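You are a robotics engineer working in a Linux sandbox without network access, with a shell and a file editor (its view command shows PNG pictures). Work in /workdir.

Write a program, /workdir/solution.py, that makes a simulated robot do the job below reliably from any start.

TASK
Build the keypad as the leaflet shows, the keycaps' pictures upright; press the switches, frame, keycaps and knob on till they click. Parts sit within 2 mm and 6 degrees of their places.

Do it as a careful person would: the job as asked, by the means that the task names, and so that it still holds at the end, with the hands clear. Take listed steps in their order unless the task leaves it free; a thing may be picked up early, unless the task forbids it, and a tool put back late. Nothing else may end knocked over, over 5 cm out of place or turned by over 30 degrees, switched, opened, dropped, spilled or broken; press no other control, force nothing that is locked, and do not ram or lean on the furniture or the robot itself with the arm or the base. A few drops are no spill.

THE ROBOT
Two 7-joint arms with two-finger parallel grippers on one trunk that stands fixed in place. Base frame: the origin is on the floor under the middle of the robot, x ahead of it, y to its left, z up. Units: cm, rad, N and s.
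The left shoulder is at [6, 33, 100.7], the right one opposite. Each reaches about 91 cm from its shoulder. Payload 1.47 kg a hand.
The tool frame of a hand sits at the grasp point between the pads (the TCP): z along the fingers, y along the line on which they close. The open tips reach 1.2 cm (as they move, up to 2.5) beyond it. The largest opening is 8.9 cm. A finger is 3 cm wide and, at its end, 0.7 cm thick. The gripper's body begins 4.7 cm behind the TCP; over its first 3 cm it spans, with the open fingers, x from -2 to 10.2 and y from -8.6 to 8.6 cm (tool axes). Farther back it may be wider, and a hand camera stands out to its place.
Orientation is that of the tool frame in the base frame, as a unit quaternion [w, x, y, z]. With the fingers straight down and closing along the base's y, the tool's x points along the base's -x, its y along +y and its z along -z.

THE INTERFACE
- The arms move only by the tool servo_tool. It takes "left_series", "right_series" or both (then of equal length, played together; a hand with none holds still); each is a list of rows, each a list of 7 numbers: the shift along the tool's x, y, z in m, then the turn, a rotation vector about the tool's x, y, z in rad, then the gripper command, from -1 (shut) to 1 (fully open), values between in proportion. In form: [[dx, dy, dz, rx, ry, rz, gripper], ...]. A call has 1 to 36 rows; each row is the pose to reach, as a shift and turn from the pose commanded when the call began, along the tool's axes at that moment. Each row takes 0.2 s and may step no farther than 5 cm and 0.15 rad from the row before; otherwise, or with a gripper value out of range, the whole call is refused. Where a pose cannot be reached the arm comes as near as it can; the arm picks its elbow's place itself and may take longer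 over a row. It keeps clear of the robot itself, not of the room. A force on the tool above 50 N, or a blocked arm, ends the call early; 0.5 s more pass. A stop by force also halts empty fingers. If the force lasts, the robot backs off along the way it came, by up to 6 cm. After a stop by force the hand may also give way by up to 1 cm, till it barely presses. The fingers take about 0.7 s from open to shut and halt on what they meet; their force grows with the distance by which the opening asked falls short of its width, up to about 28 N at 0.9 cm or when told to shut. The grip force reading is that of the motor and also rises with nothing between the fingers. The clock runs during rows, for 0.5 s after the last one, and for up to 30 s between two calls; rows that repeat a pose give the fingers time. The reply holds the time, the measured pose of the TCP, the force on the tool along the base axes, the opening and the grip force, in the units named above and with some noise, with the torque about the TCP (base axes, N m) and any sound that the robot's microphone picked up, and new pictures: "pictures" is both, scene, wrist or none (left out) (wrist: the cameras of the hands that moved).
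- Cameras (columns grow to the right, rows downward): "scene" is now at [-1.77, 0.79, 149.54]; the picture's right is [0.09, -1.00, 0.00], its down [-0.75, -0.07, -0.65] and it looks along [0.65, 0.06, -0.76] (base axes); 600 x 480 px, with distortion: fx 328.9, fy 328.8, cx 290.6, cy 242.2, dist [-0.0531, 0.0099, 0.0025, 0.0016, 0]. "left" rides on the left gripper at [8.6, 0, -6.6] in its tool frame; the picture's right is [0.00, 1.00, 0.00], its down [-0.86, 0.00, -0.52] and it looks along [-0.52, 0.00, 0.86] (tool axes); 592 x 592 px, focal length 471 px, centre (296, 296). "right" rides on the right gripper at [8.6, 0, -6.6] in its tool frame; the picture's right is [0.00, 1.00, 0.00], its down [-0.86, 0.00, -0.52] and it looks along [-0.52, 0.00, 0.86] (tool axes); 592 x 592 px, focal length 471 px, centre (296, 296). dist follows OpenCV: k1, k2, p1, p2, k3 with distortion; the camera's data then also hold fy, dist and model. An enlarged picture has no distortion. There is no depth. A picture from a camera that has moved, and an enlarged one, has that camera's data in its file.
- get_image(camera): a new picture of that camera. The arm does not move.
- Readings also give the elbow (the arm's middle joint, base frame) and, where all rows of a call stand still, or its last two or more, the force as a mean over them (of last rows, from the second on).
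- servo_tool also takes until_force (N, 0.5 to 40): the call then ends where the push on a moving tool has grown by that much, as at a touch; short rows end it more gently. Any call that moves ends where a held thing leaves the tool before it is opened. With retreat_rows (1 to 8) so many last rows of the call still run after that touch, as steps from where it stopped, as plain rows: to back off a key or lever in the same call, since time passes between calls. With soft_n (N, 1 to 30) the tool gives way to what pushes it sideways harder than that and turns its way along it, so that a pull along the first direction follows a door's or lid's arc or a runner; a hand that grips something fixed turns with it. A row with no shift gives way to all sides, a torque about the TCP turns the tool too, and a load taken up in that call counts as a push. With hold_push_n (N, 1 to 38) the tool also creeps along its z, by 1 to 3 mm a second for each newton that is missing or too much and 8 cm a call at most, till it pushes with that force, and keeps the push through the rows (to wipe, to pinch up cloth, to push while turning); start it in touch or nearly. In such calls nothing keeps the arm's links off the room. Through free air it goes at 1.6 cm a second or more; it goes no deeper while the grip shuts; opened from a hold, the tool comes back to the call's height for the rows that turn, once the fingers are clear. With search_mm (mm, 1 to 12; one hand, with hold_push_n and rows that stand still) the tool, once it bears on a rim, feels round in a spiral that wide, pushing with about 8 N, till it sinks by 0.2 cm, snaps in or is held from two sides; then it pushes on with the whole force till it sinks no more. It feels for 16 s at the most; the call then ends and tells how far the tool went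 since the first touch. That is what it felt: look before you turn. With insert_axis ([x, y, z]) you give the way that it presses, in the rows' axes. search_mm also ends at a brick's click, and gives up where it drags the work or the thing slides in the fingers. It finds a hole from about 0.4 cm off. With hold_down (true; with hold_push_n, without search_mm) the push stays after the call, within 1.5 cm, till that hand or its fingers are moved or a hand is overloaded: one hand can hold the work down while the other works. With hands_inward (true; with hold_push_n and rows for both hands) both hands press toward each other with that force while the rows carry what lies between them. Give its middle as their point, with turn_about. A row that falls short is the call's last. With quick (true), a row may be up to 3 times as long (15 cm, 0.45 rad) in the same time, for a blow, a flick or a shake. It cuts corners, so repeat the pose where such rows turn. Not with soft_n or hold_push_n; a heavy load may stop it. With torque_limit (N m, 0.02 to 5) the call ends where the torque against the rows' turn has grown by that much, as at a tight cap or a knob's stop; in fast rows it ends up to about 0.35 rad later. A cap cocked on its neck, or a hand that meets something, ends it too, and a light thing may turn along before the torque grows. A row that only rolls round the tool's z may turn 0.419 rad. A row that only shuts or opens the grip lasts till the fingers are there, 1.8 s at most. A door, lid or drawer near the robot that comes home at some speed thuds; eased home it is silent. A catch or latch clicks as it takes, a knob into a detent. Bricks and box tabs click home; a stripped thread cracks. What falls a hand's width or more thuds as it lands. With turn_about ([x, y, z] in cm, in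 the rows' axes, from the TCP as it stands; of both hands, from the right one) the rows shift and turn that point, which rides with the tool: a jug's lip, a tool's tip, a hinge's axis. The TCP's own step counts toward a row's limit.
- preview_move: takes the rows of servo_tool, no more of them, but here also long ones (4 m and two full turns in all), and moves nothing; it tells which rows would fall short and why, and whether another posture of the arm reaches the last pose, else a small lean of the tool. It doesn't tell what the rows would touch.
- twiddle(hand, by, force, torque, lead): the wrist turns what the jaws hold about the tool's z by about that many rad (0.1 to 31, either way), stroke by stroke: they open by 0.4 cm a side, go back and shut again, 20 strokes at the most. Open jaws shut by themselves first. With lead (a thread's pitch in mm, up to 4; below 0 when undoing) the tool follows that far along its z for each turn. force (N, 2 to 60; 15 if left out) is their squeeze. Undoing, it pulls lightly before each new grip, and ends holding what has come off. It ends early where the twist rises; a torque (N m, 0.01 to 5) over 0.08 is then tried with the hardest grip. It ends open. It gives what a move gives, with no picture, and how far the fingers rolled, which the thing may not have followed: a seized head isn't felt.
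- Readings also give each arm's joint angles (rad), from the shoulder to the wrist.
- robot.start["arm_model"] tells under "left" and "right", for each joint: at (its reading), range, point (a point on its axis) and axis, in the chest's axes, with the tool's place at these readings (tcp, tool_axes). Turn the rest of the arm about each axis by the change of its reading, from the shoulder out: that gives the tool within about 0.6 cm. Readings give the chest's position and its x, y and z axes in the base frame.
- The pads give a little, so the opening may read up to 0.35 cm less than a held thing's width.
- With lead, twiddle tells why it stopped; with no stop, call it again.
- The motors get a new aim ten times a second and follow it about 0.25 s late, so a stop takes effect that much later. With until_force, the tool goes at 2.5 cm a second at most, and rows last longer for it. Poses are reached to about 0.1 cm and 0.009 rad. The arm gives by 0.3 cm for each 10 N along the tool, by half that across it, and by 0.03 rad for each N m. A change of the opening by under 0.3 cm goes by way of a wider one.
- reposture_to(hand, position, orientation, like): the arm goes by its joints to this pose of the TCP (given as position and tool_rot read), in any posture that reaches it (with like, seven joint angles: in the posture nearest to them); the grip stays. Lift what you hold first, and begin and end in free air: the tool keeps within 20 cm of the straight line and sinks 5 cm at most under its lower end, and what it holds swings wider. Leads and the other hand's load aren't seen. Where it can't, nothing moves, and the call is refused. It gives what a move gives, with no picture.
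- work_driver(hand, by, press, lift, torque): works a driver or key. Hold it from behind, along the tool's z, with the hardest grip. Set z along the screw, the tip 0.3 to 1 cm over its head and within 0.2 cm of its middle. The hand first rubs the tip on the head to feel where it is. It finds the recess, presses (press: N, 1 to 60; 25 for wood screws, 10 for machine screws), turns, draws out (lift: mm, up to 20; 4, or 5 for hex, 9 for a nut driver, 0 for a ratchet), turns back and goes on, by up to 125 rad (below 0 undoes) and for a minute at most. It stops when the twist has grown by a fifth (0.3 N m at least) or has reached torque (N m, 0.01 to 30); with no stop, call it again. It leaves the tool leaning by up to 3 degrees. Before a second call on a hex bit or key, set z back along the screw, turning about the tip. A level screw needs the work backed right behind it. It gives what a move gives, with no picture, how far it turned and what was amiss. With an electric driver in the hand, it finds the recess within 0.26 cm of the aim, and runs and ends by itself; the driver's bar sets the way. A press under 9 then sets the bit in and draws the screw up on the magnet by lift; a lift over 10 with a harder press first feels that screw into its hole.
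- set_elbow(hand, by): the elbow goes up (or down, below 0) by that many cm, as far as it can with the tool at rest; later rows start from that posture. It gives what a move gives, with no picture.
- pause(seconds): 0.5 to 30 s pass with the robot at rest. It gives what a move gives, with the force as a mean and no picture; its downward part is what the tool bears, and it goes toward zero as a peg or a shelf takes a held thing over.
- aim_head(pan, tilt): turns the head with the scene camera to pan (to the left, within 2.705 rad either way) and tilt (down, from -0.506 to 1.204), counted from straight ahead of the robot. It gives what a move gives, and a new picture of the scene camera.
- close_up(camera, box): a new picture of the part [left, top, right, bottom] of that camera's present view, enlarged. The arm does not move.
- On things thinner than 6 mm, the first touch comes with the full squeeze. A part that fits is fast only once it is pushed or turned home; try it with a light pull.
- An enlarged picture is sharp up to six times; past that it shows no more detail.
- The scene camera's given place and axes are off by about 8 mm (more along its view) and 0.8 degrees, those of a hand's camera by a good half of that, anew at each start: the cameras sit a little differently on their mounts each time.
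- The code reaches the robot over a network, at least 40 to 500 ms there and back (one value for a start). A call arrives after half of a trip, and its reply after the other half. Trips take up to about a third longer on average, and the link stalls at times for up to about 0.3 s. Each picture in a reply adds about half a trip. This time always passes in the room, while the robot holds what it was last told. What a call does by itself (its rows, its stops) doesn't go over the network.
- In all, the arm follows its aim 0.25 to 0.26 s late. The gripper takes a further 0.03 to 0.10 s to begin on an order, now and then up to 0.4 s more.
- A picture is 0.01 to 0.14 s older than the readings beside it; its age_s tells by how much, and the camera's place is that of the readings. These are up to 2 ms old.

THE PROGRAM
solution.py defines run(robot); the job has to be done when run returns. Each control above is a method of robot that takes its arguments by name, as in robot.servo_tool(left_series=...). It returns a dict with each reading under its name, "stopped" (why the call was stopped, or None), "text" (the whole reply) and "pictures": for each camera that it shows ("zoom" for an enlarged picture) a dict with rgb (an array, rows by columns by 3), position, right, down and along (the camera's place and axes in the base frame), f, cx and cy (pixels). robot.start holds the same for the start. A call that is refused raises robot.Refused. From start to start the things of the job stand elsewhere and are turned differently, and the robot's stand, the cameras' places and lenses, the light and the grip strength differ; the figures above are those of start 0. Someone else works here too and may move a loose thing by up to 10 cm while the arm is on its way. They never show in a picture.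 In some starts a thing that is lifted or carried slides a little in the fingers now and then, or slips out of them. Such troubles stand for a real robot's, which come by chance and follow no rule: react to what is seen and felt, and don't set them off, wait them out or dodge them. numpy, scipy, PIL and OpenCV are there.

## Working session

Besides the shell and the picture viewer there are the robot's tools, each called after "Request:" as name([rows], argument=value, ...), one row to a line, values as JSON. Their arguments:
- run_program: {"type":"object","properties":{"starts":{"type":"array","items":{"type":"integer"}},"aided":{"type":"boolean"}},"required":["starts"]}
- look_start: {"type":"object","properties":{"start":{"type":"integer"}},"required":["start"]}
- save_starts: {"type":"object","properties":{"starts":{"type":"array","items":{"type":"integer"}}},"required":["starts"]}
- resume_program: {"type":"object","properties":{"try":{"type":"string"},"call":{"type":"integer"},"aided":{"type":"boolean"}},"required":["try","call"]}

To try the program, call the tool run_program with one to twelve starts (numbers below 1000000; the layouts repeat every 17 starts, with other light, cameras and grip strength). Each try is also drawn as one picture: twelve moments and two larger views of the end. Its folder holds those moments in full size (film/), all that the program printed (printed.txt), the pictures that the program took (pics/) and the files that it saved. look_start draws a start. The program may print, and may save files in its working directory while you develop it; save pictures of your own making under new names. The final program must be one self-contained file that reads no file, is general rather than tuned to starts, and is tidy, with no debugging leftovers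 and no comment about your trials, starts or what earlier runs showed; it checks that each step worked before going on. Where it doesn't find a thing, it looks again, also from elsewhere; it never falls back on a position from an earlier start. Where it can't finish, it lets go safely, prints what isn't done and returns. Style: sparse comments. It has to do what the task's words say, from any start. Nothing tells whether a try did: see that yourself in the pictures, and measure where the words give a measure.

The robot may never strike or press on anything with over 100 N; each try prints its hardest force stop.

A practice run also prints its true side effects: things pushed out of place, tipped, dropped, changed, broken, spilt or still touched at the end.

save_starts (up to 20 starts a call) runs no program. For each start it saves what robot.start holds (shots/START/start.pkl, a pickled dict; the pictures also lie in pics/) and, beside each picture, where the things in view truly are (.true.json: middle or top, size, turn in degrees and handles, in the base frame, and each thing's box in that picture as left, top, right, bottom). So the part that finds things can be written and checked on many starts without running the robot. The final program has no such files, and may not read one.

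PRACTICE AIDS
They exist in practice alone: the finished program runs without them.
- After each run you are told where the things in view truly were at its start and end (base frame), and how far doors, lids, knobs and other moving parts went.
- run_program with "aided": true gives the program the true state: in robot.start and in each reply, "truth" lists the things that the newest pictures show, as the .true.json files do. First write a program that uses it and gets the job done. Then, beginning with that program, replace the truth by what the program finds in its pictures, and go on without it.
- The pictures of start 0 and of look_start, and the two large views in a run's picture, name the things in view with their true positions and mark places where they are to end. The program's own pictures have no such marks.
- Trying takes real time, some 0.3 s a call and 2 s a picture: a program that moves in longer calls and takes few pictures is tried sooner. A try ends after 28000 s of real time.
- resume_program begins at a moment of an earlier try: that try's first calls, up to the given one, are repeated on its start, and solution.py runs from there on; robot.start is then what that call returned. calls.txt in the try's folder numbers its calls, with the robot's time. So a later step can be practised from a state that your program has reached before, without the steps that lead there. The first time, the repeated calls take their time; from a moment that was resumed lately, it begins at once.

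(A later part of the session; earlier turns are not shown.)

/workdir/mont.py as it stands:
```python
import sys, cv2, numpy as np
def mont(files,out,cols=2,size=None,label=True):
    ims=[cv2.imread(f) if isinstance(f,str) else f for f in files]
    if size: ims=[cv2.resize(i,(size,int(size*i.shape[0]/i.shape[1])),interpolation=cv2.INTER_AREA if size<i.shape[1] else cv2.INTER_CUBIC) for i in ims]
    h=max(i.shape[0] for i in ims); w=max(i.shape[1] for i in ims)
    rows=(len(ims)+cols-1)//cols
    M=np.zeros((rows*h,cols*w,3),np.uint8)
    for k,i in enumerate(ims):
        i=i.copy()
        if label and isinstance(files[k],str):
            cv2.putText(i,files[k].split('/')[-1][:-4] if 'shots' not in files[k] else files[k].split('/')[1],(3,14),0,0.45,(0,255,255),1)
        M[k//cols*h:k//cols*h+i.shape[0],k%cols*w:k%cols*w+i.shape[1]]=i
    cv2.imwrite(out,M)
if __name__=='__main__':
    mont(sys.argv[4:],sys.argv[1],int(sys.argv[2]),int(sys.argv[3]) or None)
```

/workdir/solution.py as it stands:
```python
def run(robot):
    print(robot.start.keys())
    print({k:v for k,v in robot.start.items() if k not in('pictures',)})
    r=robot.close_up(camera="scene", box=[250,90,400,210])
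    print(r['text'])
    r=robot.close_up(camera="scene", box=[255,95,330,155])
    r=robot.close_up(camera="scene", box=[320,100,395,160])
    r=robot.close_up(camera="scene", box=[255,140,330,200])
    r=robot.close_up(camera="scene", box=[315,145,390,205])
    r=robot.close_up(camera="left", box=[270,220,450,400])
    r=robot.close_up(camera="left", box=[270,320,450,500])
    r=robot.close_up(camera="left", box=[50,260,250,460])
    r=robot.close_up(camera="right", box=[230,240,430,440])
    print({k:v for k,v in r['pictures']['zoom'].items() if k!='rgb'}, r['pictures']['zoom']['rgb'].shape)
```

View /workdir/v/a.png

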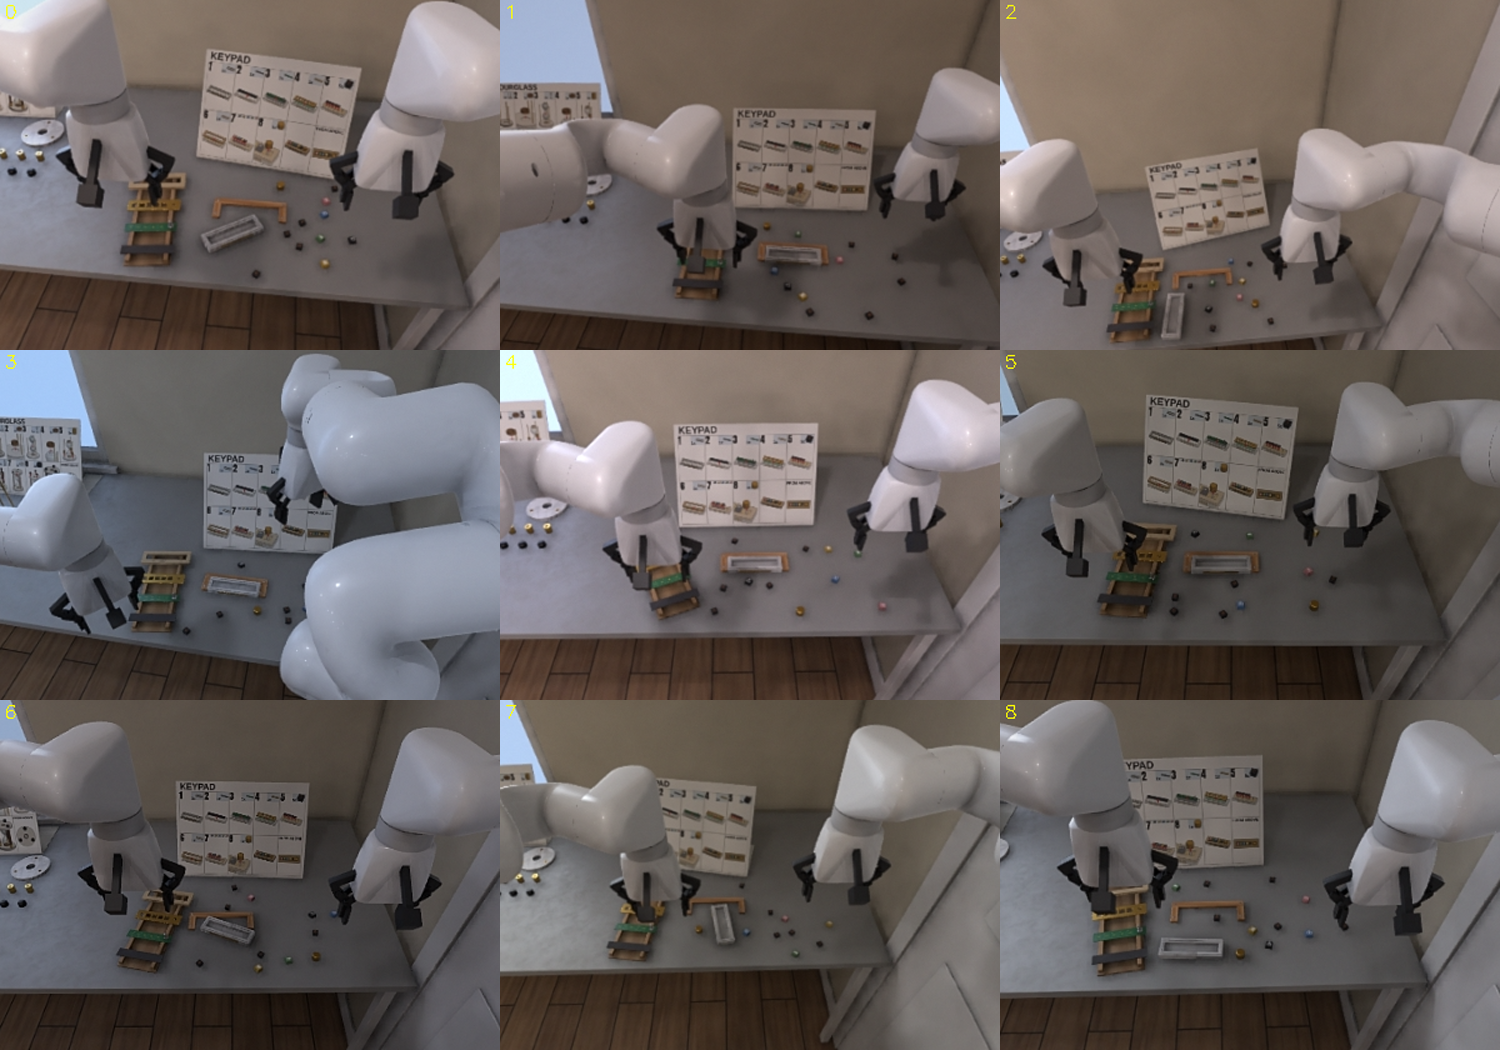

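View /workdir/v/b.png

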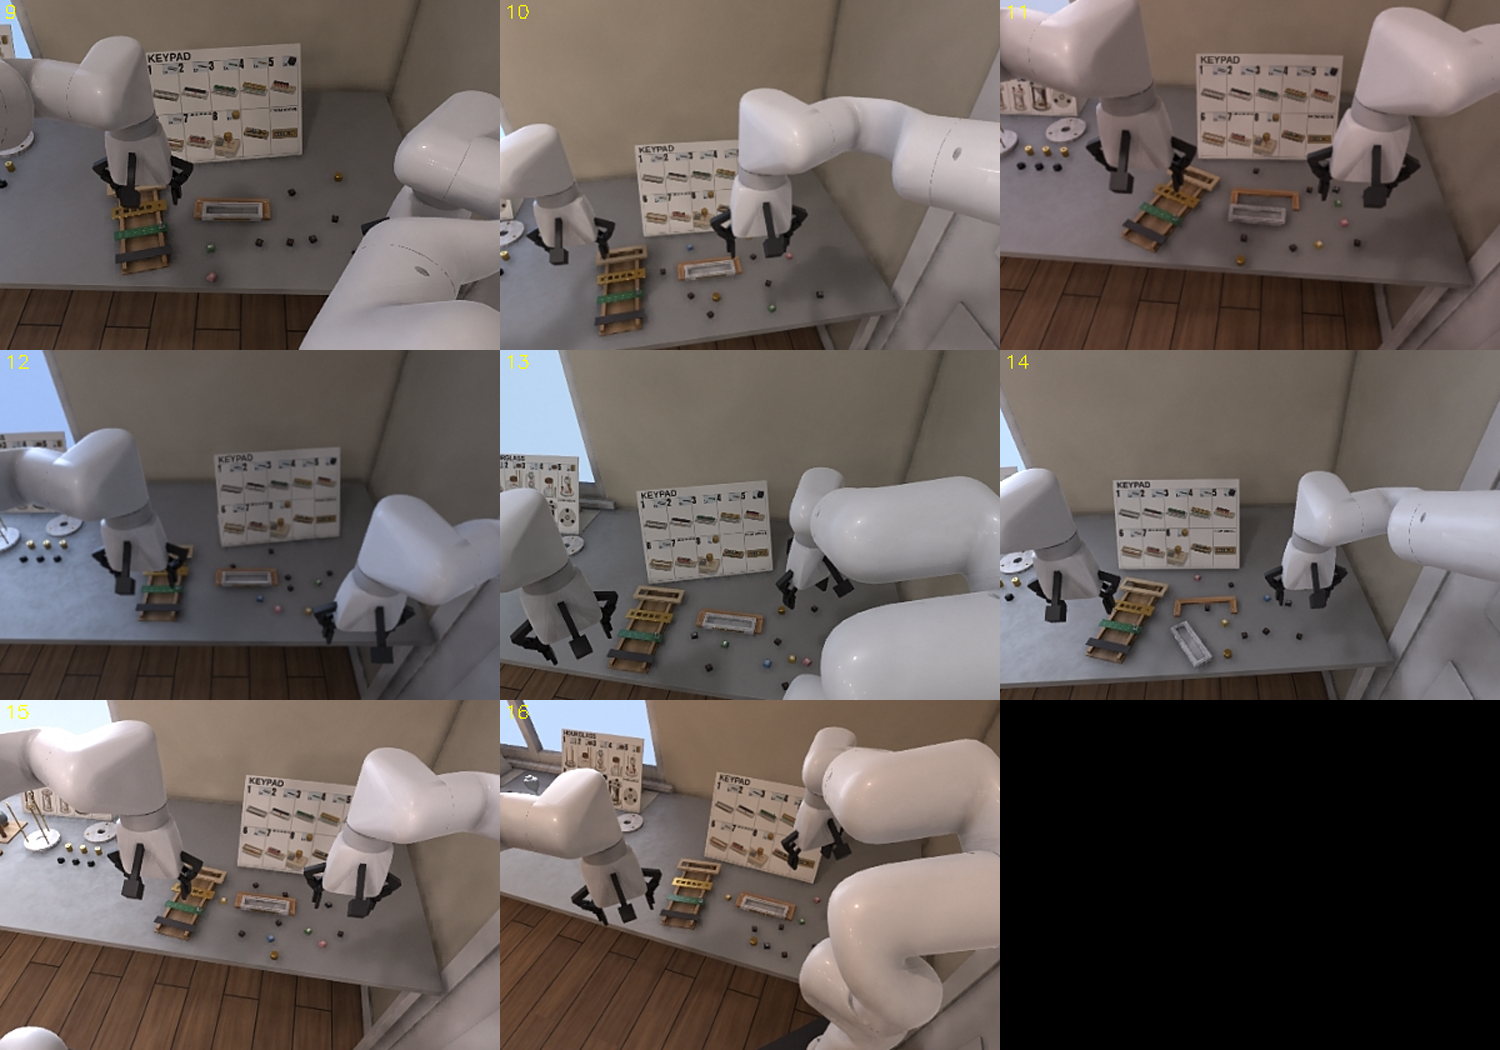

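```bash
cd /workdir
python3 - <<'E'
import pickle, json, numpy as np
for s in range(17):
    d=pickle.load(open(f'shots/{s}/start.pkl','rb'))
    th={}
    for c in('scene','left','right'):
        for t in json.load(open(f'shots/{s}/pics/000_{c}.true.json'))['things']:
            th[(t['name'],tuple(t['centre']))]=t
    out=[]
    for t in th.values():
        c=np.array(t['centre']); dl=np.hypot(c[0]-6,c[1]-33); dr=np.hypot(c[0]-6,c[1]+33)
        if min(dl,dr)>70 or 'case' in t['name']: out.append(f"{t['name'].split()[-1]} {c[0]},{c[1]} {dl:.0f}/{dr:.0f}")
    print(s,' | '.join(out))
    print('     ',{c:{k:v for k,v in p.items() if k in('f','cx','cy','fy','dist')} for c,p in d['pictures'].items() if c!='scene'}, d['left_tool_rot'],d['right_tool_rot'],d['left_joint angles'][6],d['right_joint angles'][6])
    for t in th.values():
        if t['name'].split()[-1] in('rest','leaflet'): print(t)
E
```

```text
0 case 62.7,7.6 62/70 | keycap 76.6,-16.0 86/73 | switch 81.7,-18.6 92/77 | frame 77.8,29.9 72/95 | knob 80.8,-3.7 83/80
      {'right': {'f': 471.2, 'cx': 296.0, 'cy': 296.0}, 'left': {'f': 471.2, 'cx': 296.0, 'cy': 296.0}} [0.0, 0.0, 1.0, 0.0] [0.0, 0.0, 1.0, 0.0] -2.702 -2.672
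1 case 70.0,-6.0 75/69 | switch 75.6,-22.5 89/70 | keycap 78.7,-7.6 83/77 | frame 80.7,18.7 76/91 | knob 81.0,1.6 81/83
      {'right': {'f': 471.2, 'cx': 296.0, 'cy': 296.0}, 'left': {'f': 471.2, 'cx': 296.0, 'cy': 296.0}} [0.0, 0.0, 1.0, 0.0] [0.0, 0.0, 1.0, 0.0] -2.637 -2.567
2 case 57.4,12.5 55/69 | switch 76.0,-12.2 83/73 | keycap 68.8,0.9 71/71 | keycap 78.0,-5.9 82/77 | frame 77.2,24.5 72/92
      {'right': {'f': 471.2, 'cx': 296.0, 'cy': 296.0}, 'left': {'f': 471.2, 'cx': 296.0, 'cy': 296.0}} [0.0, 0.0, 1.0, 0.0] [0.0, 0.0, 1.0, 0.0] -2.702 -2.7
3 case 55.9,-43.1 91/51 | frame 77.6,-32.2 97/72 | leaflet 70.3,-67.3 119/73
      {'right': {'f': 471.2, 'cx': 296.0, 'cy': 296.0}, 'left': {'f': 471.2, 'cx': 296.0, 'cy': 296.0}} [0.0, 0.0, 1.0, 0.0] [0.0, 0.0, 1.0, 0.0] -2.328 2.484
{'name': 'parts rest', 'centre': [68.5, -25.4, 72.9], 'size': [11.0, 31.0, 1.8], 'yaw': -127.0, 'tilt': 0, 'foot_top_z': [72.0, 73.8], 'box': [393, 272, 592, 484]}
{'name': 'leaflet', 'centre': [70.3, -67.3, 85.3], 'size': [42.0, 19.3, 26.5], 'yaw': -130.0, 'tilt': 0, 'foot_top_z': [72.0, 98.5], 'box': [0, 232, 338, 592]}
4 case 70.0,-6.0 75/69 | switch 76.2,-21.3 89/71 | keycap 76.0,-28.0 93/70 | switch 79.9,-0.4 81/81 | frame 78.5,23.9 73/92
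      {'right': {'f': 471.2, 'cx': 296.0, 'cy': 296.0}, 'left': {'f': 471.2, 'cx': 296.0, 'cy': 296.0}} [0.0, 0.0, 1.0, 0.0] [0.0, 0.0, 1.0, 0.0] -2.644 -2.772
5 case 70.0,4.0 70/74 | keycap 81.0,-3.5 83/81 | keycap 82.4,-21.5 94/77 | keycap 81.8,11.5 79/88 | frame 80.9,24.2 75/94
      {'right': {'f': 471.2, 'cx': 296.0, 'cy': 296.0}, 'left': {'f': 471.2, 'cx': 296.0, 'cy': 296.0}} [0.0, 0.0, 1.0, 0.0] [0.0, 0.0, 1.0, 0.0] -2.541 -2.733
6 case 66.9,2.1 68/70 | keycap 81.0,-5.1 84/80 | switch 85.8,0.2 86/86 | switch 76.8,2.2 77/79 | frame 80.1,20.7 75/92
      {'right': {'f': 471.2, 'cx': 296.0, 'cy': 296.0}, 'left': {'f': 471.2, 'cx': 296.0, 'cy': 296.0}} [0.0, 0.0, 1.0, 0.0] [0.0, 0.0, 1.0, 0.0] -2.665 -2.861
7 case 63.3,1.7 65/67 | switch 80.4,-5.1 84/79 | keycap 78.4,13.0 75/86 | frame 77.6,25.8 72/93
      {'right': {'f': 471.2, 'cx': 296.0, 'cy': 296.0}, 'left': {'f': 471.2, 'cx': 296.0, 'cy': 296.0}} [0.0, 0.0, 1.0, 0.0] [0.0, 0.0, 1.0, 0.0] -2.641 -2.791
8 case 58.8,7.8 59/67 | switch 81.6,4.4 81/84 | keycap 80.5,12.9 77/88 | switch 82.8,-14.0 90/79 | switch 68.7,1.6 70/72 | frame 79.1,27.9 73/95
      {'right': {'f': 471.2, 'cx': 296.0, 'cy': 296.0}, 'left': {'f': 471.2, 'cx': 296.0, 'cy': 296.0}} [0.0, 0.0, 1.0, 0.0] [0.0, 0.0, 1.0, 0.0] -2.649 -2.85
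9 case 70.0,4.0 70/74 | switch 77.3,-11.5 84/74 | frame 77.9,29.6 72/95 | knob 83.3,-24.5 96/78
      {'right': {'f': 471.2, 'cx': 296.0, 'cy': 296.0}, 'left': {'f': 471.2, 'cx': 296.0, 'cy': 296.0}} [0.0, 0.0, 1.0, 0.0] [0.0, 0.0, 1.0, 0.0] -2.819 2.585
10 case 70.0,-6.0 75/69 | switch 71.8,8.0 70/78 | keycap 81.2,-0.7 82/82 | keycap 83.2,-20.6 94/78 | frame 79.4,20.4 74/91
      {'right': {'f': 471.2, 'cx': 296.0, 'cy': 296.0}, 'left': {'f': 471.2, 'cx': 296.0, 'cy': 296.0}} [0.0, 0.0, 1.0, 0.0] [0.0, 0.0, 1.0, 0.0] -2.45 -2.597
11 case 64.9,0.9 67/68 | switch 82.5,2.1 83/84 | switch 75.8,-13.6 84/72 | keycap 76.7,-21.3 89/72 | frame 77.3,20.1 72/89
      {'right': {'f': 471.2, 'cx': 296.0, 'cy': 296.0}, 'left': {'f': 471.2, 'cx': 296.0, 'cy': 296.0}} [0.0, 0.0, 1.0, 0.0] [0.0, 0.0, 1.0, 0.0] -2.704 -2.464
12 case 70.0,-1.0 72/72 | switch 75.6,3.4 76/79 | switch 83.0,-9.4 88/81 | frame 81.2,24.4 76/95
      {'right': {'f': 471.2, 'cx': 296.0, 'cy': 296.0}, 'left': {'f': 471.2, 'cx': 296.0, 'cy': 296.0}} [0.0, 0.0, 1.0, 0.0] [0.0, 0.0, 1.0, 0.0] -2.691 -2.655
13 case 55.9,-43.1 91/51 | frame 77.5,-31.3 96/72
      {'right': {'f': 471.2, 'cx': 296.0, 'cy': 296.0}, 'left': {'f': 471.2, 'cx': 296.0, 'cy': 296.0}} [0.0, 0.0, 1.0, 0.0] [0.0, 0.0, 1.0, 0.0] -2.316 2.443
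14 case 57.2,8.1 57/66 | keycap 84.3,6.7 83/88 | switch 70.2,3.4 71/74 | keycap 77.5,-28.4 94/72 | switch 80.0,-4.3 83/79 | frame 79.3,23.7 74/93
      {'right': {'f': 471.2, 'cx': 296.0, 'cy': 296.0}, 'left': {'f': 471.2, 'cx': 296.0, 'cy': 296.0}} [0.001, 0.0, 1.0, 0.0] [0.0, 0.0, 1.0, 0.0] -2.538 -2.834
15 case 70.0,4.0 70/74 | switch 78.6,8.2 77/83 | switch 76.1,-1.9 78/77 | keycap 74.2,-16.1 84/70 | frame 79.8,26.4 74/95
      {'right': {'f': 471.2, 'cx': 296.0, 'cy': 296.0}, 'left': {'f': 471.2, 'cx': 296.0, 'cy': 296.0}} [0.0, 0.0, 1.0, 0.0] [0.0, 0.0, 1.0, 0.0] -2.503 -2.62
16 case 55.9,-43.1 91/51 | frame 82.5,-30.9 100/77 | leaflet 80.5,-56.9 117/78
      {'right': {'f': 471.2, 'cx': 296.0, 'cy': 296.0}, 'left': {'f': 471.2, 'cx': 296.0, 'cy': 296.0}} [0.0, -0.001, 1.0, 0.0] [0.0, 0.0, 1.0, 0.0] -2.374 2.576
{'name': 'leaflet', 'centre': [80.5, -56.9, 85.3], 'size': [42.0, 19.3, 26.5], 'yaw': -137.0, 'tilt': 0, 'foot_top_z': [72.0, 98.5], 'box': [0, 313, 385, 592]}
```

```bash
cd /workdir; mkdir -p src; cat > src/base0.py <<'E'
import numpy as np, cv2, pickle
from scipy.spatial.transform import Rotation as Rot
def qR(q): return Rot.from_quat([q[1],q[2],q[3],q[0]]).as_matrix()
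def Rz(a): return Rot.from_rotvec([0,0,a]).as_matrix()
def Ry(a): return Rot.from_rotvec([0,a,0]).as_matrix()
DOWN=np.diag([-1.,1,-1])
def tool(yaw,tilt=0): return Rz(np.radians(yaw))@Ry(-np.radians(tilt))@DOWN
class Arm:
    def __init__(s,robot,name):
        s.r=robot; s.n=name; s.last=robot.start; s.g=1.0
    @property
    def p(s): return np.array(s.last[s.n+'_position'],float)
    @property
    def R(s): return qR(s.last[s.n+'_tool_rot'])
    def rows(s,p,R,g=None,v=4.0,w=0.13,n=None):
        d=s.R.T@(np.array(p)-s.p); rv=Rot.from_matrix(s.R.T@R).as_rotvec()
        n=n or max(1,int(np.ceil(max(np.linalg.norm(d)/v,np.linalg.norm(rv)/w))))
        return [[*(d*k/n/100),*(rv*k/n),s.g if g is None else g] for k in range(1,n+1)]
    def go(s,p,R,g=None,v=4.0,w=0.13,**kw):
        if g is not None: s.g=g
        rows=s.rows(p,R,g,v,w)
        s.last=s.r.servo_tool(**{s.n+'_series':rows[:36]},**kw)
        if len(rows)>36: return s.go(p,R,g,v,w,**kw)
        e=s.p-p; er=Rot.from_matrix(s.R@R.T).as_rotvec()
        print(s.n,'go',np.round(p,2),'err',np.round(e,3),np.round(er,4),'F',s.last[s.n+'_ft_force'],s.last['stopped'],'t',s.last['time_s'],'q',s.last[s.n+'_joint angles'],'w',s.last[s.n+'_grip_width'])
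        return s.last
    def grip(s,g,n=3):
        s.g=g
        s.last=s.r.servo_tool(**{s.n+'_series':[[0,0,0,0,0,0,g]]*n})
        print('grip',g,s.last[s.n+'_grip_width'],s.last[s.n+'_grip_force'])
    def zoom(s,P,half):
        R=s.R; c=s.p+R@np.array([8.6,0,-6.6]); d=R.T@(np.array(P)-c)
        a=d@[-0.516,0,0.8565]; u=296+471.2*d[1]/a; v=296+471.2*(d@[-0.8565,0,-0.516])/a; h=471.2*half/a
        u=np.clip(u,h,592-h); v=np.clip(v,h,592-h)
        return s.r.close_up(camera=s.n,box=[int(u-h),int(v-h),int(u-h)+int(2*h),int(v-h)+int(2*h)])
E
cat src/base0.py - > solution.py <<'E'
def run(robot):
    L=Arm(robot,'left'); R=Arm(robot,'right')
    for p,yaw,t in [((70,-6,74),0,0),((75,-10,74),0,0),((78,-10,74),0,0),((81,-3.7,74),20,0),((81,-3.7,74),20,25),((85.8,0.2,74),22,40),((85.8,0.2,74),22,50),((60,0,74),90,0),((60,0,74),-90,0),((60,0,74),-179,0)]:
        r=robot.preview_move(right_series=R.rows(p,tool(yaw,t),n=1))
        print(p,yaw,t,r['text']); 
    print(r.keys())
    R.go((62,-12,85),tool(0)); R.go((62,-12,85),tool(0)); R.go((62,-12,85),tool(0))
    print(R.last['text'])
    robot.get_image(camera='right')
    T=robot.start['truth']
    def find(n): return [t for t in T if t['name']==n]
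    for t in [find('key switch')[1],find('keycap')[1],find('keycap')[3]]:
        c=np.array(t['centre'])
        R.go(c+[0,0,3.5],tool(0)); R.zoom(c,2)
    c=np.array(find('key switch')[1]['centre'])
    R.go(c+[0,0,6],tool(0,30)); R.go(c+[-1,0,3],tool(0,30)); robot.get_image(camera='right');R.zoom(c,2)
    R.go(c+[0,0,6],tool(0,0)); R.go(c+[2,0,4.5],tool(0,-28)); robot.get_image(camera='right');R.zoom(c,2)
    R.go((62,-12,85),tool(0))
    c=np.array(find('volume knob')[0]['centre'])
    R.go(c+[-4,-1,6],tool(20,25)); R.zoom(c,2)
    R.go((55,-20,90),tool(0))
    c=np.array(find('keypad case')[0]['centre'])
    L.go(c+[0,0,8],tool(0)); robot.get_image(camera='left')
    L.go(c+[0,0,8],tool(33)); robot.get_image(camera='left')
    L.go(c+Rz(np.radians(33))@[2,0,8],tool(33,-28)); robot.get_image(camera='left')
    L.go(c+[0,0,8],tool(33));
    L.go(c+[0,0,8],tool(123)); robot.get_image(camera='left')
    L.go(c+[0,0,4],tool(123)); robot.get_image(camera='left')
    L.grip(-0.5); robot.get_image(camera='left')
    L.go(c+[0,0,10],tool(123)); L.grip(-1); robot.get_image(camera='left'); robot.close_up(camera='scene',box=[200,130,380,274])
E
```

```text
(no output)
```

Request:
run_program(starts=[0], aided=true)

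```text
start 0: the program ran to its end; ended at 40 s after 49 calls; force stops 0; side effects: none; picture: runs/003_start0/film.png
truly, at the start (base frame, cm): keypad case middle [62.7, 7.6, 72.9], turned -57.0 degrees; damping pad middle [54.7, 27.1, 73.9], turned -83.0 degrees; circuit board middle [61.6, 27.9, 74.9], turned -83.0 degrees; brass plate middle [69.1, 28.9, 73.9], turned -83.0 degrees; key switch middle [51.1, 0.9, 72.8], turned -30.0 degrees; keycap middle [76.6, -16.0, 72.6], turned 117.0 degrees; key switch middle [60.3, -8.9, 72.8], turned -7.0 degrees; keycap middle [63.5, -14.2, 72.6], turned 42.0 degrees; key switch middle [81.7, -18.6, 72.8], turned 104.0 degrees; keycap middle [71.7, -15.4, 72.6], turned 127.0 degrees; key switch middle [63.9, -5.9, 72.8], turned -73.0 degrees; keycap middle [55.8, -15.0, 72.6], turned 18.0 degrees; key switch middle [68.1, -9.6, 72.8], turned 114.0 degrees; keycap middle [63.8, -22.0, 72.6], turned 102.0 degrees; top frame middle [77.8, 29.9, 74.2], turned -83.0 degrees; volume knob middle [80.8, -3.7, 72.9], turned -125.0 degrees
truly, at the end (base frame, cm): keypad case middle [62.7, 7.6, 72.9], turned -57.0 degrees; damping pad middle [54.7, 27.1, 73.9], turned -83.0 degrees; circuit board middle [61.6, 27.9, 74.9], turned -83.0 degrees; brass plate middle [69.1, 28.9, 73.9], turned -83.0 degrees; key switch middle [51.1, 0.9, 72.8], turned -30.0 degrees; keycap middle [76.6, -16.0, 72.6], turned 117.0 degrees; key switch middle [57.1, 0.4, 72.8], turned -9.0 degrees; keycap middle [63.5, -14.2, 72.6], turned 42.0 degrees; key switch middle [81.7, -18.6, 72.8], turned 104.0 degrees; keycap middle [71.7, -15.4, 72.6], turned 127.0 degrees; key switch middle [63.9, -5.9, 72.8], turned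 -73.0 degrees; keycap middle [55.8, -15.0, 72.6], turned 18.0 degrees; key switch middle [68.1, -9.6, 72.8], turned 114.0 degrees; keycap middle [63.8, -22.0, 72.6], turned 102.0 degrees; top frame middle [77.8, 29.9, 74.2], turned -83.0 degrees; volume knob middle [80.8, -3.7, 72.9], turned -125.0 degrees
 76.1] err [-0.05 -0.15 -0.09] [ 0.    -0.002  0.   ] F [0.7, -0.3, -0.3] None t 10.0 q [0.531, 0.515, -0.192, 2.005, 0.159, 0.634, -2.906] w 8.88
right go [60.3 -8.9 78.8] err [ 0.05 -0.09 -0.1 ] [-0.0048  0.0036 -0.0054] F [-0.1, -0.4, -0.7] None t 11.8 q [0.963, 0.574, -0.525, 2.149, -0.086, 0.038, -2.48] w 8.88
right go [59.3 -8.9 75.8] err [-0.14  0.01 -0.04] [ 0.0009 -0.0003  0.0044] F [-0.9, 0.0, 0.2] None t 12.7 q [0.962, 0.634, -0.508, 2.178, -0.086, -0.051, -2.452] w 8.88
right go [60.3 -8.9 78.8] err [ 0.17 -0.02  0.1 ] [-0.002 -0.004  0.002] F [-0.7, 0.0, -0.3] None t 14.8 q [0.536, 0.637, -0.14, 1.688, 0.108, 0.822, -2.794] w 8.88
right go [62.3 -8.9 77.3] err [-0.07 -0.01 -0.02] [ 0.0039 -0.0206 -0.001 ] F [-0.1, -0.9, -0.1] None t 16.4 q [0.349, 1.269, -0.031, 0.576, 0.183, 1.74, -2.817] w 8.88
right go [ 62 -12  85] err [-0.2   0.03 -0.06] [ 0.002  0.004 -0.004] F [0.6, 0.7, -0.5] None t 18.1 q [0.487, 0.552, -0.155, 1.637, 0.103, 0.965, -2.843] w 8.88
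right go [76.8 -4.7 78.9] err [-0.06  0.35  0.21] [-0.0056 -0.0009  0.0019] F [-0.4, 0.2, 0.5] None t 19.9 q [0.291, 0.976, 0.138, 1.25, -0.243, 0.496, -2.96] w 8.88
right go [ 55 -20  90] err [ 0.27 -0.33  0.  ] [ 0.002 -0.01   0.   ] F [0.2, -0.1, 0.2] None t 22.3 q [0.003, 0.199, 0.262, 2.005, -0.065, 0.935, -2.843] w 8.88
left go [62.7  7.6 80.9] err [ 0.14 -0.11  0.16] [0. 0. 0.] F [-0.5, 0.1, 0.4] None t 25.7 q [0.654, 0.71, -0.302, 1.522, 0.243, 0.946, -2.862] w 8.88
left go [62.7  7.6 80.9] err [-0.08  0.21 -0.06] [-0.0019 -0.0006 -0.0001] F [-0.3, 0.7, 0.1] None t 27.4 q [0.717, 0.717, -0.386, 1.539, 0.312, 0.946, -2.33] w 8.88
left go [64.38  8.69 80.9 ] err [-0.077 -0.059 -0.01 ] [ 0.0059 -0.0025 -0.0024] F [0.8, 0.1, -0.1] None t 29.1 q [0.353, 1.098, -0.211, 0.822, 0.524, 1.6, -2.428] w 8.88
left go [62.7  7.6 80.9] err [0.22 0.09 0.12] [-0.008   0.006   0.0062] F [0.2, 1.1, 0.7] None t 30.7 q [0.735, 0.735, -0.419, 1.515, 0.347, 0.969, -2.344] w 8.88
left go [62.7  7.6 80.9] err [-0.21 -0.18 -0.15] [ 0.0045 -0.0002 -0.004 ] F [-0.6, -0.7, -0.3] None t 33.9 q [0.948, 0.82, -0.7, 1.515, 0.579, 1.023, -0.901] w 8.88
left go [62.7  7.6 76.9] err [ 0.14 -0.09 -0.05] [-0.001  -0.0018 -0.004 ] F [0.4, -0.4, 0.0] None t 35.6 q [0.909, 0.883, -0.651, 1.511, 0.611, 0.956, -0.923] w 8.88
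grip -0.5 2.29 0.1
left go [62.7  7.6 82.9] err [-0.04  0.2  -0.12] [-0.0018  0.001   0.0049] F [-1.0, 0.6, -0.1] None t 38.7 q [0.946, 0.789, -0.716, 1.506, 0.564, 1.061, -0.894] w 2.29
grip -1 0.01 22.2
```

```bash
cd /workdir; head -c 6000 runs/003_start0/printed.txt; ls runs/003_start0/pics/*.png; cat runs/003_start0/pics/002*.json
```

```text
(70, -6, 74) 0 0 every row is in reach
(75, -10, 74) 0 0 every row is in reach
(78, -10, 74) 0 0 right hand would fall short: row 1 (row 1: the arm is stretched; short by 4.2 cm and 0.0 rad; no clear posture reaches the last pose from here; it does with the tool turned by [0.367, -0.367, 0.0] rad about the base axes)
(81, -3.7, 74) 20 0 right hand would fall short: row 1 (row 1: joint 7 at its end (1 is at the shoulder); short by 10.7 cm and 0.07 rad; no clear posture reaches the last pose from here)
(81, -3.7, 74) 20 25 every row is in reach
(85.8, 0.2, 74) 22 40 right hand would fall short: row 1 (row 1: joint 7 at its end (1 is at the shoulder); short by 1.3 cm and 0.017 rad; no clear posture reaches the last pose from here)
(85.8, 0.2, 74) 22 50 every row is in reach
(60, 0, 74) 90 0 right hand would fall short: row 1 (row 1: joint 7 at its end (1 is at the shoulder); short by 10.8 cm and 0.419 rad; another posture of the arm reaches the last pose)
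(60, 0, 74) -90 0 every row is in reach
(60, 0, 74) -179 0 every row is in reach
dict_keys(['stopped', 'text', 'every row is in reach', 'truth', 'pictures'])
right go [ 62 -12  85] err [0.11 0.16 0.03] [0. 0. 0.] F [-0.5, -0.4, 0.7] None t 3.9 q [0.564, 0.565, -0.25, 1.623, 0.161, 0.972, -2.88] w 8.88
right go [ 62 -12  85] err [ 0.01 -0.03 -0.13] [0. 0. 0.] F [-0.5, 0.1, 0.2] None t 5.5 q [0.562, 0.562, -0.25, 1.635, 0.161, 0.965, -2.883] w 8.88
right go [ 62 -12  85] err [ 0.01 -0.07  0.01] [0. 0. 0.] F [0.9, 0.0, -0.3] None t 6.2 q [0.562, 0.56, -0.25, 1.634, 0.159, 0.967, -2.883] w 8.88
time_s: 6.2
left_position: [40.77, 21.88, 106.93]
left_tool_rot: [0.0, 0.0, 1.0, 0.0]
left_ft_force: [-0.1, -0.1, 1.0]
left_ft_torque: [0.02, -0.03, -0.01]
left_grip_width: 8.88
left_grip_force: 0.0
left_joint angles: [0.73, -0.414, -0.339, 2.126, -0.136, 1.41, -2.702]
left_elbow: [1.8, 38.96, 129.58]
right_position: [62.01, -12.07, 85.01]
right_tool_rot: [0.0, 0.0, 1.0, 0.0]
right_ft_force: [0.9, 0.0, -0.3]
right_ft_torque: [0.0, 0.02, 0.01]
right_grip_width: 8.88
right_grip_force: 0.0
right_joint angles: [0.562, 0.56, -0.25, 1.634, 0.159, 0.967, -2.883]
right_elbow: [23.68, -23.62, 122.95]
right joints allow a turn about the tool's z of: [6.283, -0.175]
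chest position: [-0.01, -0.0, 100.7]
chest axes: [[1.0, 0.0, 0.0], [0.0, 1.0, 0.0], [0.0, 0.0, 1.0]]
head pan, tilt: [0.094, 0.857]
right go [60.3 -8.9 76.3] err [-0.1   0.2   0.17] [ 0.    -0.002  0.   ] F [0.2, 0.6, 0.0] None t 7.6 q [0.614, 0.688, -0.225, 1.695, 0.201, 0.782, -2.845] w 8.88
right go [ 63.5 -14.2  76.1] err [-0.02 -0.09  0.02] [0.002 0.002 0.002] F [-0.2, 0.0, 0.4] None t 8.7 q [0.515, 0.728, -0.241, 1.639, 0.225, 0.803, -2.969] w 8.88
right go [ 55.8 -15.   76.1] err [-0.05 -0.15 -0.09] [ 0.    -0.002  0.   ] F [0.7, -0.3, -0.3] None t 10.0 q [0.531, 0.515, -0.192, 2.005, 0.159, 0.634, -2.906] w 8.88
right go [60.3 -8.9 78.8] err [ 0.05 -0.09 -0.1 ] [-0.0048  0.0036 -0.0054] F [-0.1, -0.4, -0.7] None t 11.8 q [0.963, 0.574, -0.525, 2.149, -0.086, 0.038, -2.48] w 8.88
right go [59.3 -8.9 75.8] err [-0.14  0.01 -0.04] [ 0.0009 -0.0003  0.0044] F [-0.9, 0.0, 0.2] None t 12.7 q [0.962, 0.634, -0.508, 2.178, -0.086, -0.051, -2.452] w 8.88
right go [60.3 -8.9 78.8] err [ 0.17 -0.02  0.1 ] [-0.002 -0.004  0.002] F [-0.7, 0.0, -0.3] None t 14.8 q [0.536, 0.637, -0.14, 1.688, 0.108, 0.822, -2.794] w 8.88
right go [62.3 -8.9 77.3] err [-0.07 -0.01 -0.02] [ 0.0039 -0.0206 -0.001 ] F [-0.1, -0.9, -0.1] None t 16.4 q [0.349, 1.269, -0.031, 0.576, 0.183, 1.74, -2.817] w 8.88
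right go [ 62 -12  85] err [-0.2   0.03 -0.06] [ 0.002  0.004 -0.004] F [0.6, 0.7, -0.5] None t 18.1 q [0.487, 0.552, -0.155, 1.637, 0.103, 0.965, -2.843] w 8.88
right go [76.8 -4.7 78.9] err [-0.06  0.35  0.21] [-0.0056 -0.0009  0.0019] F [-0.4, 0.2, 0.5] None t 19.9 q [0.291, 0.976, 0.138, 1.25, -0.243, 0.496, -2.96] w 8.88
right go [ 55 -20  90] err [ 0.27 -0.33  0.  ] [ 0.002 -0.01   0.   ] F [0.2, -0.1, 0.2] None t 22.3 q [0.003, 0.199, 0.262, 2.005, -0.065, 0.935, -2.843] w 8.88
left go [62.7  7.6 80.9] err [ 0.14 -0.11  0.16] [0. 0. 0.] F [-0.5, 0.1, 0.4] None t 25.7 q [0.654, 0.71, -0.302, 1.522, 0.243, 0.946, -2.862] w 8.88
left go [62.7  7.6 80.9] err [-0.08  0.21 -0.06] [-0.0019 -0.0006 -0.0001] F [-0.3, 0.7, 0.1] None t 27.4 q [0.717, 0.717, -0.386, 1.539, 0.312, 0.946, -2.33] w 8.88
left go [64.38  8.69 80.9 ] err [-0.077 -0.059 -0.01 ] [ 0.0059 -0.0025 -0.0024] F [0.8, 0.1, -0.1] None t 29.1 q [0.353, 1.098, -0.211, 0.822, 0.524, 1.6, -2.428] w 8.88
left go [62.7  7.6 80.9] err [0.22 0.09 0.12] [-0.008   0.006   0.0062] F [0.2, 1.1, 0.7] None t 30.7 q [0.735, 0.735, -0.419, 1.515, 0.347, 0.969, -2.344] w 8.88
left go [62.7  7.6 80.9] err [-0.21 -0.18 -0.15] [ 0.0045 -0.0002 -0.004 ] F [-0.6, -0.7, -0.3] None t 33.9 q [0.948, 0.82, -0.7, 1.515, 0.579, 1.023, -0.901] w 8.88
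left go [62.7  7.6 76.9] err [ 0.14 -0.09 -0.05] [-0.001  -0.0018 -0.004 ] F [0.4, -0.4, 0.0] None t 35.6 q [0.909, 0.883, -0.651, 1.511, 0.611, 0.956, -0.923] w 8.88
grip -0.5 2.29 0.1
left go [62.7  7.6 82.9] err [-0.04  0.2  -0.12] [-0.0018  0.001   0.0049] F [-1.0, 0.6, -0.1] None t 38.7 q [0.946, 0.789, -0.716, 1.506, 0.564, 1.061, -0.894] w 2.29
grip -1 0.01 22.2
runs/003_start0/pics/000_left.png
runs/003_start0/pics/000_right.png
runs/003_start0/pics/000_scene.png
runs/003_start0/pics/015_right.png
runs/003_start0/pics/017_zoom.png
runs/003_start0/pics/019_zoom.png
runs/003_start0/pics/021_zoom.png
runs/003_start0/pics/025_right.png
runs/003_start0/pics/026_zoom.png
runs/003_start0/pics/029_right.png
runs/003_start0/pics/030_zoom.png
runs/003_start0/pics/034_zoom.png
runs/003_start0/pics/038_left.png
runs/003_start0/pics/040_left.png
runs/003_start0/pics/042_left.png
runs/003_start0/pics/046_left.png
runs/003_start0/pics/048_left.png
runs/003_start0/pics/050_left.png
runs/003_start0/pics/054_left.png
runs/003_start0/pics/055_zoom.pngcat: 'runs/003_start0/pics/002*.json': No such file or directory
```

```bash
cd /workdir; P=runs/003_start0/pics; python3 mont.py v/a.png 3 480 $P/{015_right,019_zoom,021_zoom,025_right,029_right,034_zoom}.png;  python3 mont.py v/b.png 3 520 $P/{038,040,042,046,048,050}_left.png; cat $P/019_zoom.json $P/048_left.json $P/042_left.json
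```

```text
{"position": [54.8, -14.29, 82.79], "right": [-0.0035, 1.0, 0.0011], "down": [0.8571, 0.0025, 0.5152], "along": [0.5152, 0.0028, -0.8571], "f": 1950.8, "cx": 285.7, "cy": -24.8, "age_s": 0.088}{"position": [67.63, 0.34, 83.6], "right": [-0.8394, -0.5434, 0.0017], "down": [-0.4645, 0.7191, 0.517], "along": [-0.2822, 0.4331, -0.8561], "f": 471.2, "cx": 296.0, "cy": 296.0, "age_s": 0.1}{"position": [60.57, 6.15, 90.9], "right": [-0.5453, 0.8382, 0.0043], "down": [0.8369, 0.5442, 0.0584], "along": [0.0466, 0.0355, -0.9983], "f": 471.2, "cx": 296.0, "cy": 296.0, "age_s": 0.081}
```

View /workdir/v/a.png

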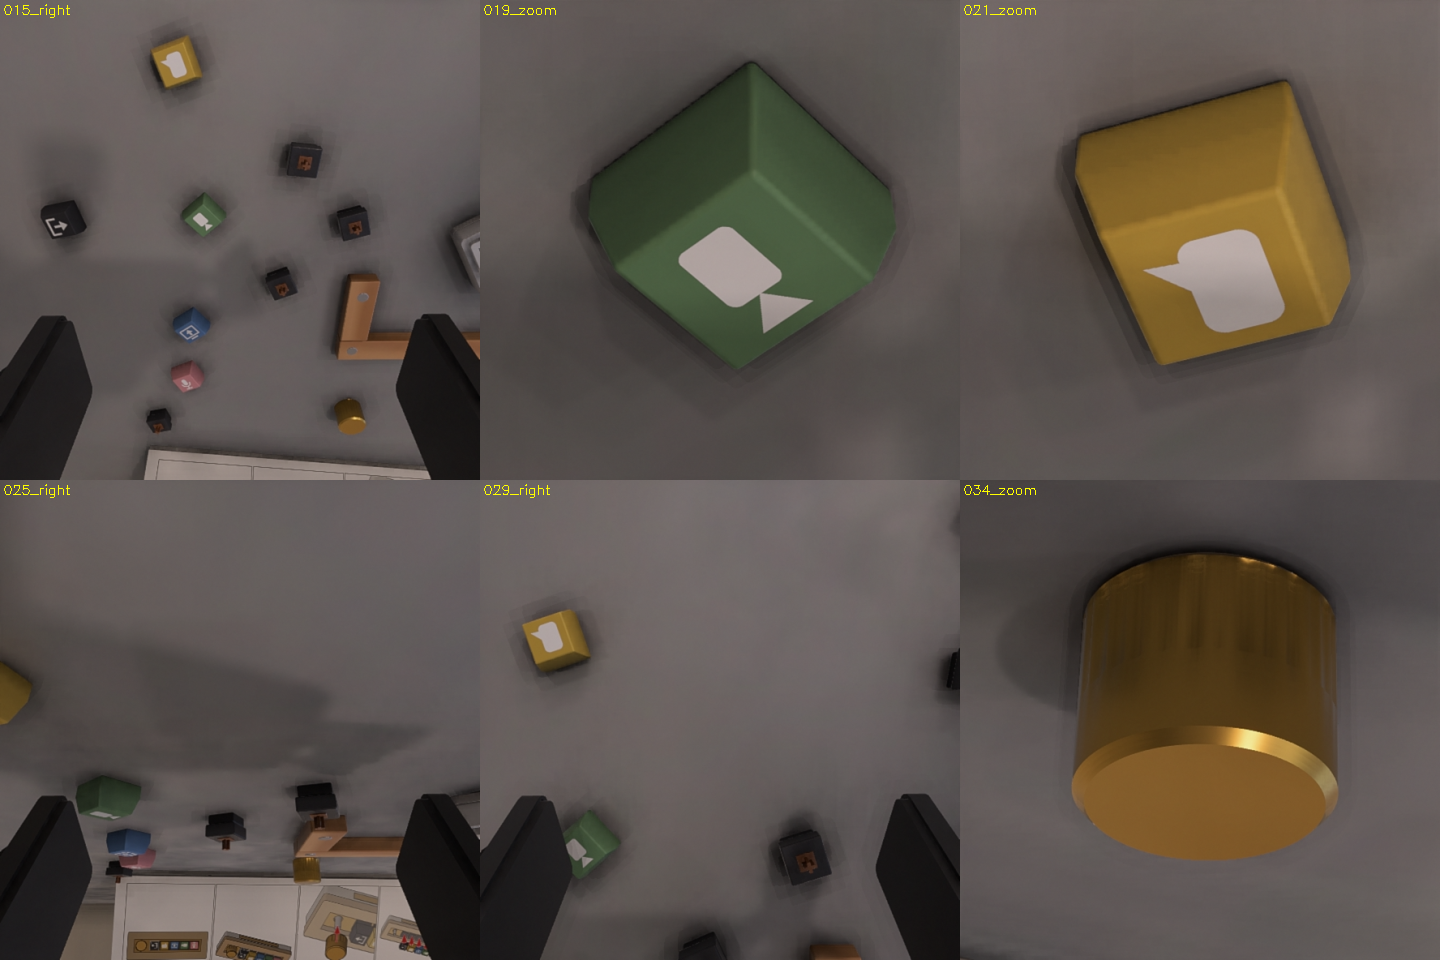

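View /workdir/v/b.png

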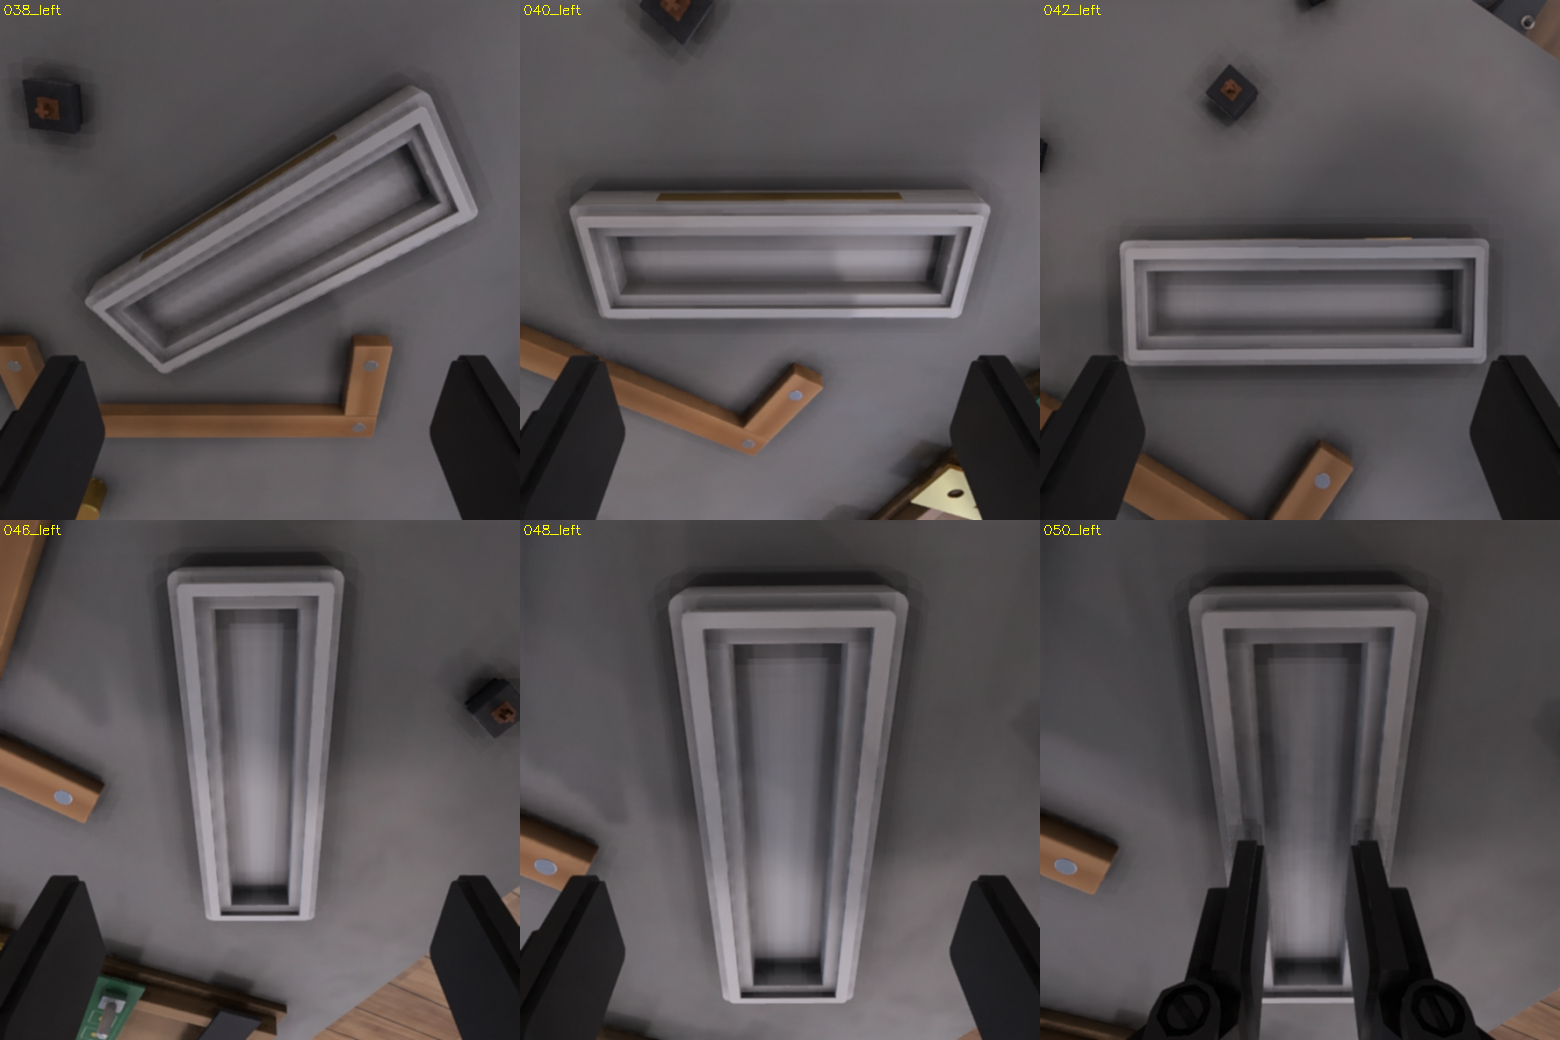

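```bash
cd /workdir; cat >> src/base0.py <<'E'
LOG=[]
class Rec:
    def __init__(s,robot): s._r=robot; s.start=robot.start; s.Refused=robot.Refused
    def __getattr__(s,k):
        f=getattr(s._r,k)
        def g(**kw):
            r=f(**kw); LOG.append((k,kw,{a:b for a,b in r.items()})); return r
        return g
def save(): pickle.dump(LOG,open('log.pkl','wb'))
def view(A,P,yaw,tilt,dist,off=0):
    R=tool(yaw,tilt); al=R@np.array([-0.516,0,0.8565]); c=np.array(P)-al*dist
    return A.go(c-R@np.array([8.6,0,-6.6]),R)
E
cat src/base0.py - > solution.py <<'E'
def run(robot):
    robot=Rec(robot)
    L=Arm(robot,'left'); R=Arm(robot,'right')
    T=robot.start['truth']
    def find(n): return [t for t in T if t['name']==n]
    c=np.array(find('circuit board')[0]['centre']); c[2]=74
    for yaw,t,d in [(0,0,20),(0,-25,20),(7,-10,16),(45,0,18),(97,0,18),(97,-25,18),(140,-10,18),(187,-10,18),(187,-28,26),(230,-10,18),(277,0,18),(277,-25,18),(187,0,19),(97,0,30),(97,0,18)]:
        if yaw==187 and t==0: view(L,c,230,0,d)
        if yaw==97 and d==30: view(L,c,140,0,d)
        view(L,c,yaw,t,d); L.zoom(c,6)
    print('steps')
    for d in [(0,0,0)]*2+[(0.03,0,0)]*6+[(-0.03,0,0)]*6+[(0,0.03,0)]*5+[(0,-0.03,0)]*5+[(0,0,-0.5)]*3+[(0,0,0.5)]*3:
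        L.last=robot.servo_tool(left_series=[[*(np.array(d)/100),0,0,0,1]]); r=L.zoom(c,6)
        print(d,L.last['left_position'],L.last['left_tool_rot'],r['pictures']['zoom']['position'],r['pictures']['zoom']['right'])
    save()
E
```

```text
(no output)
```

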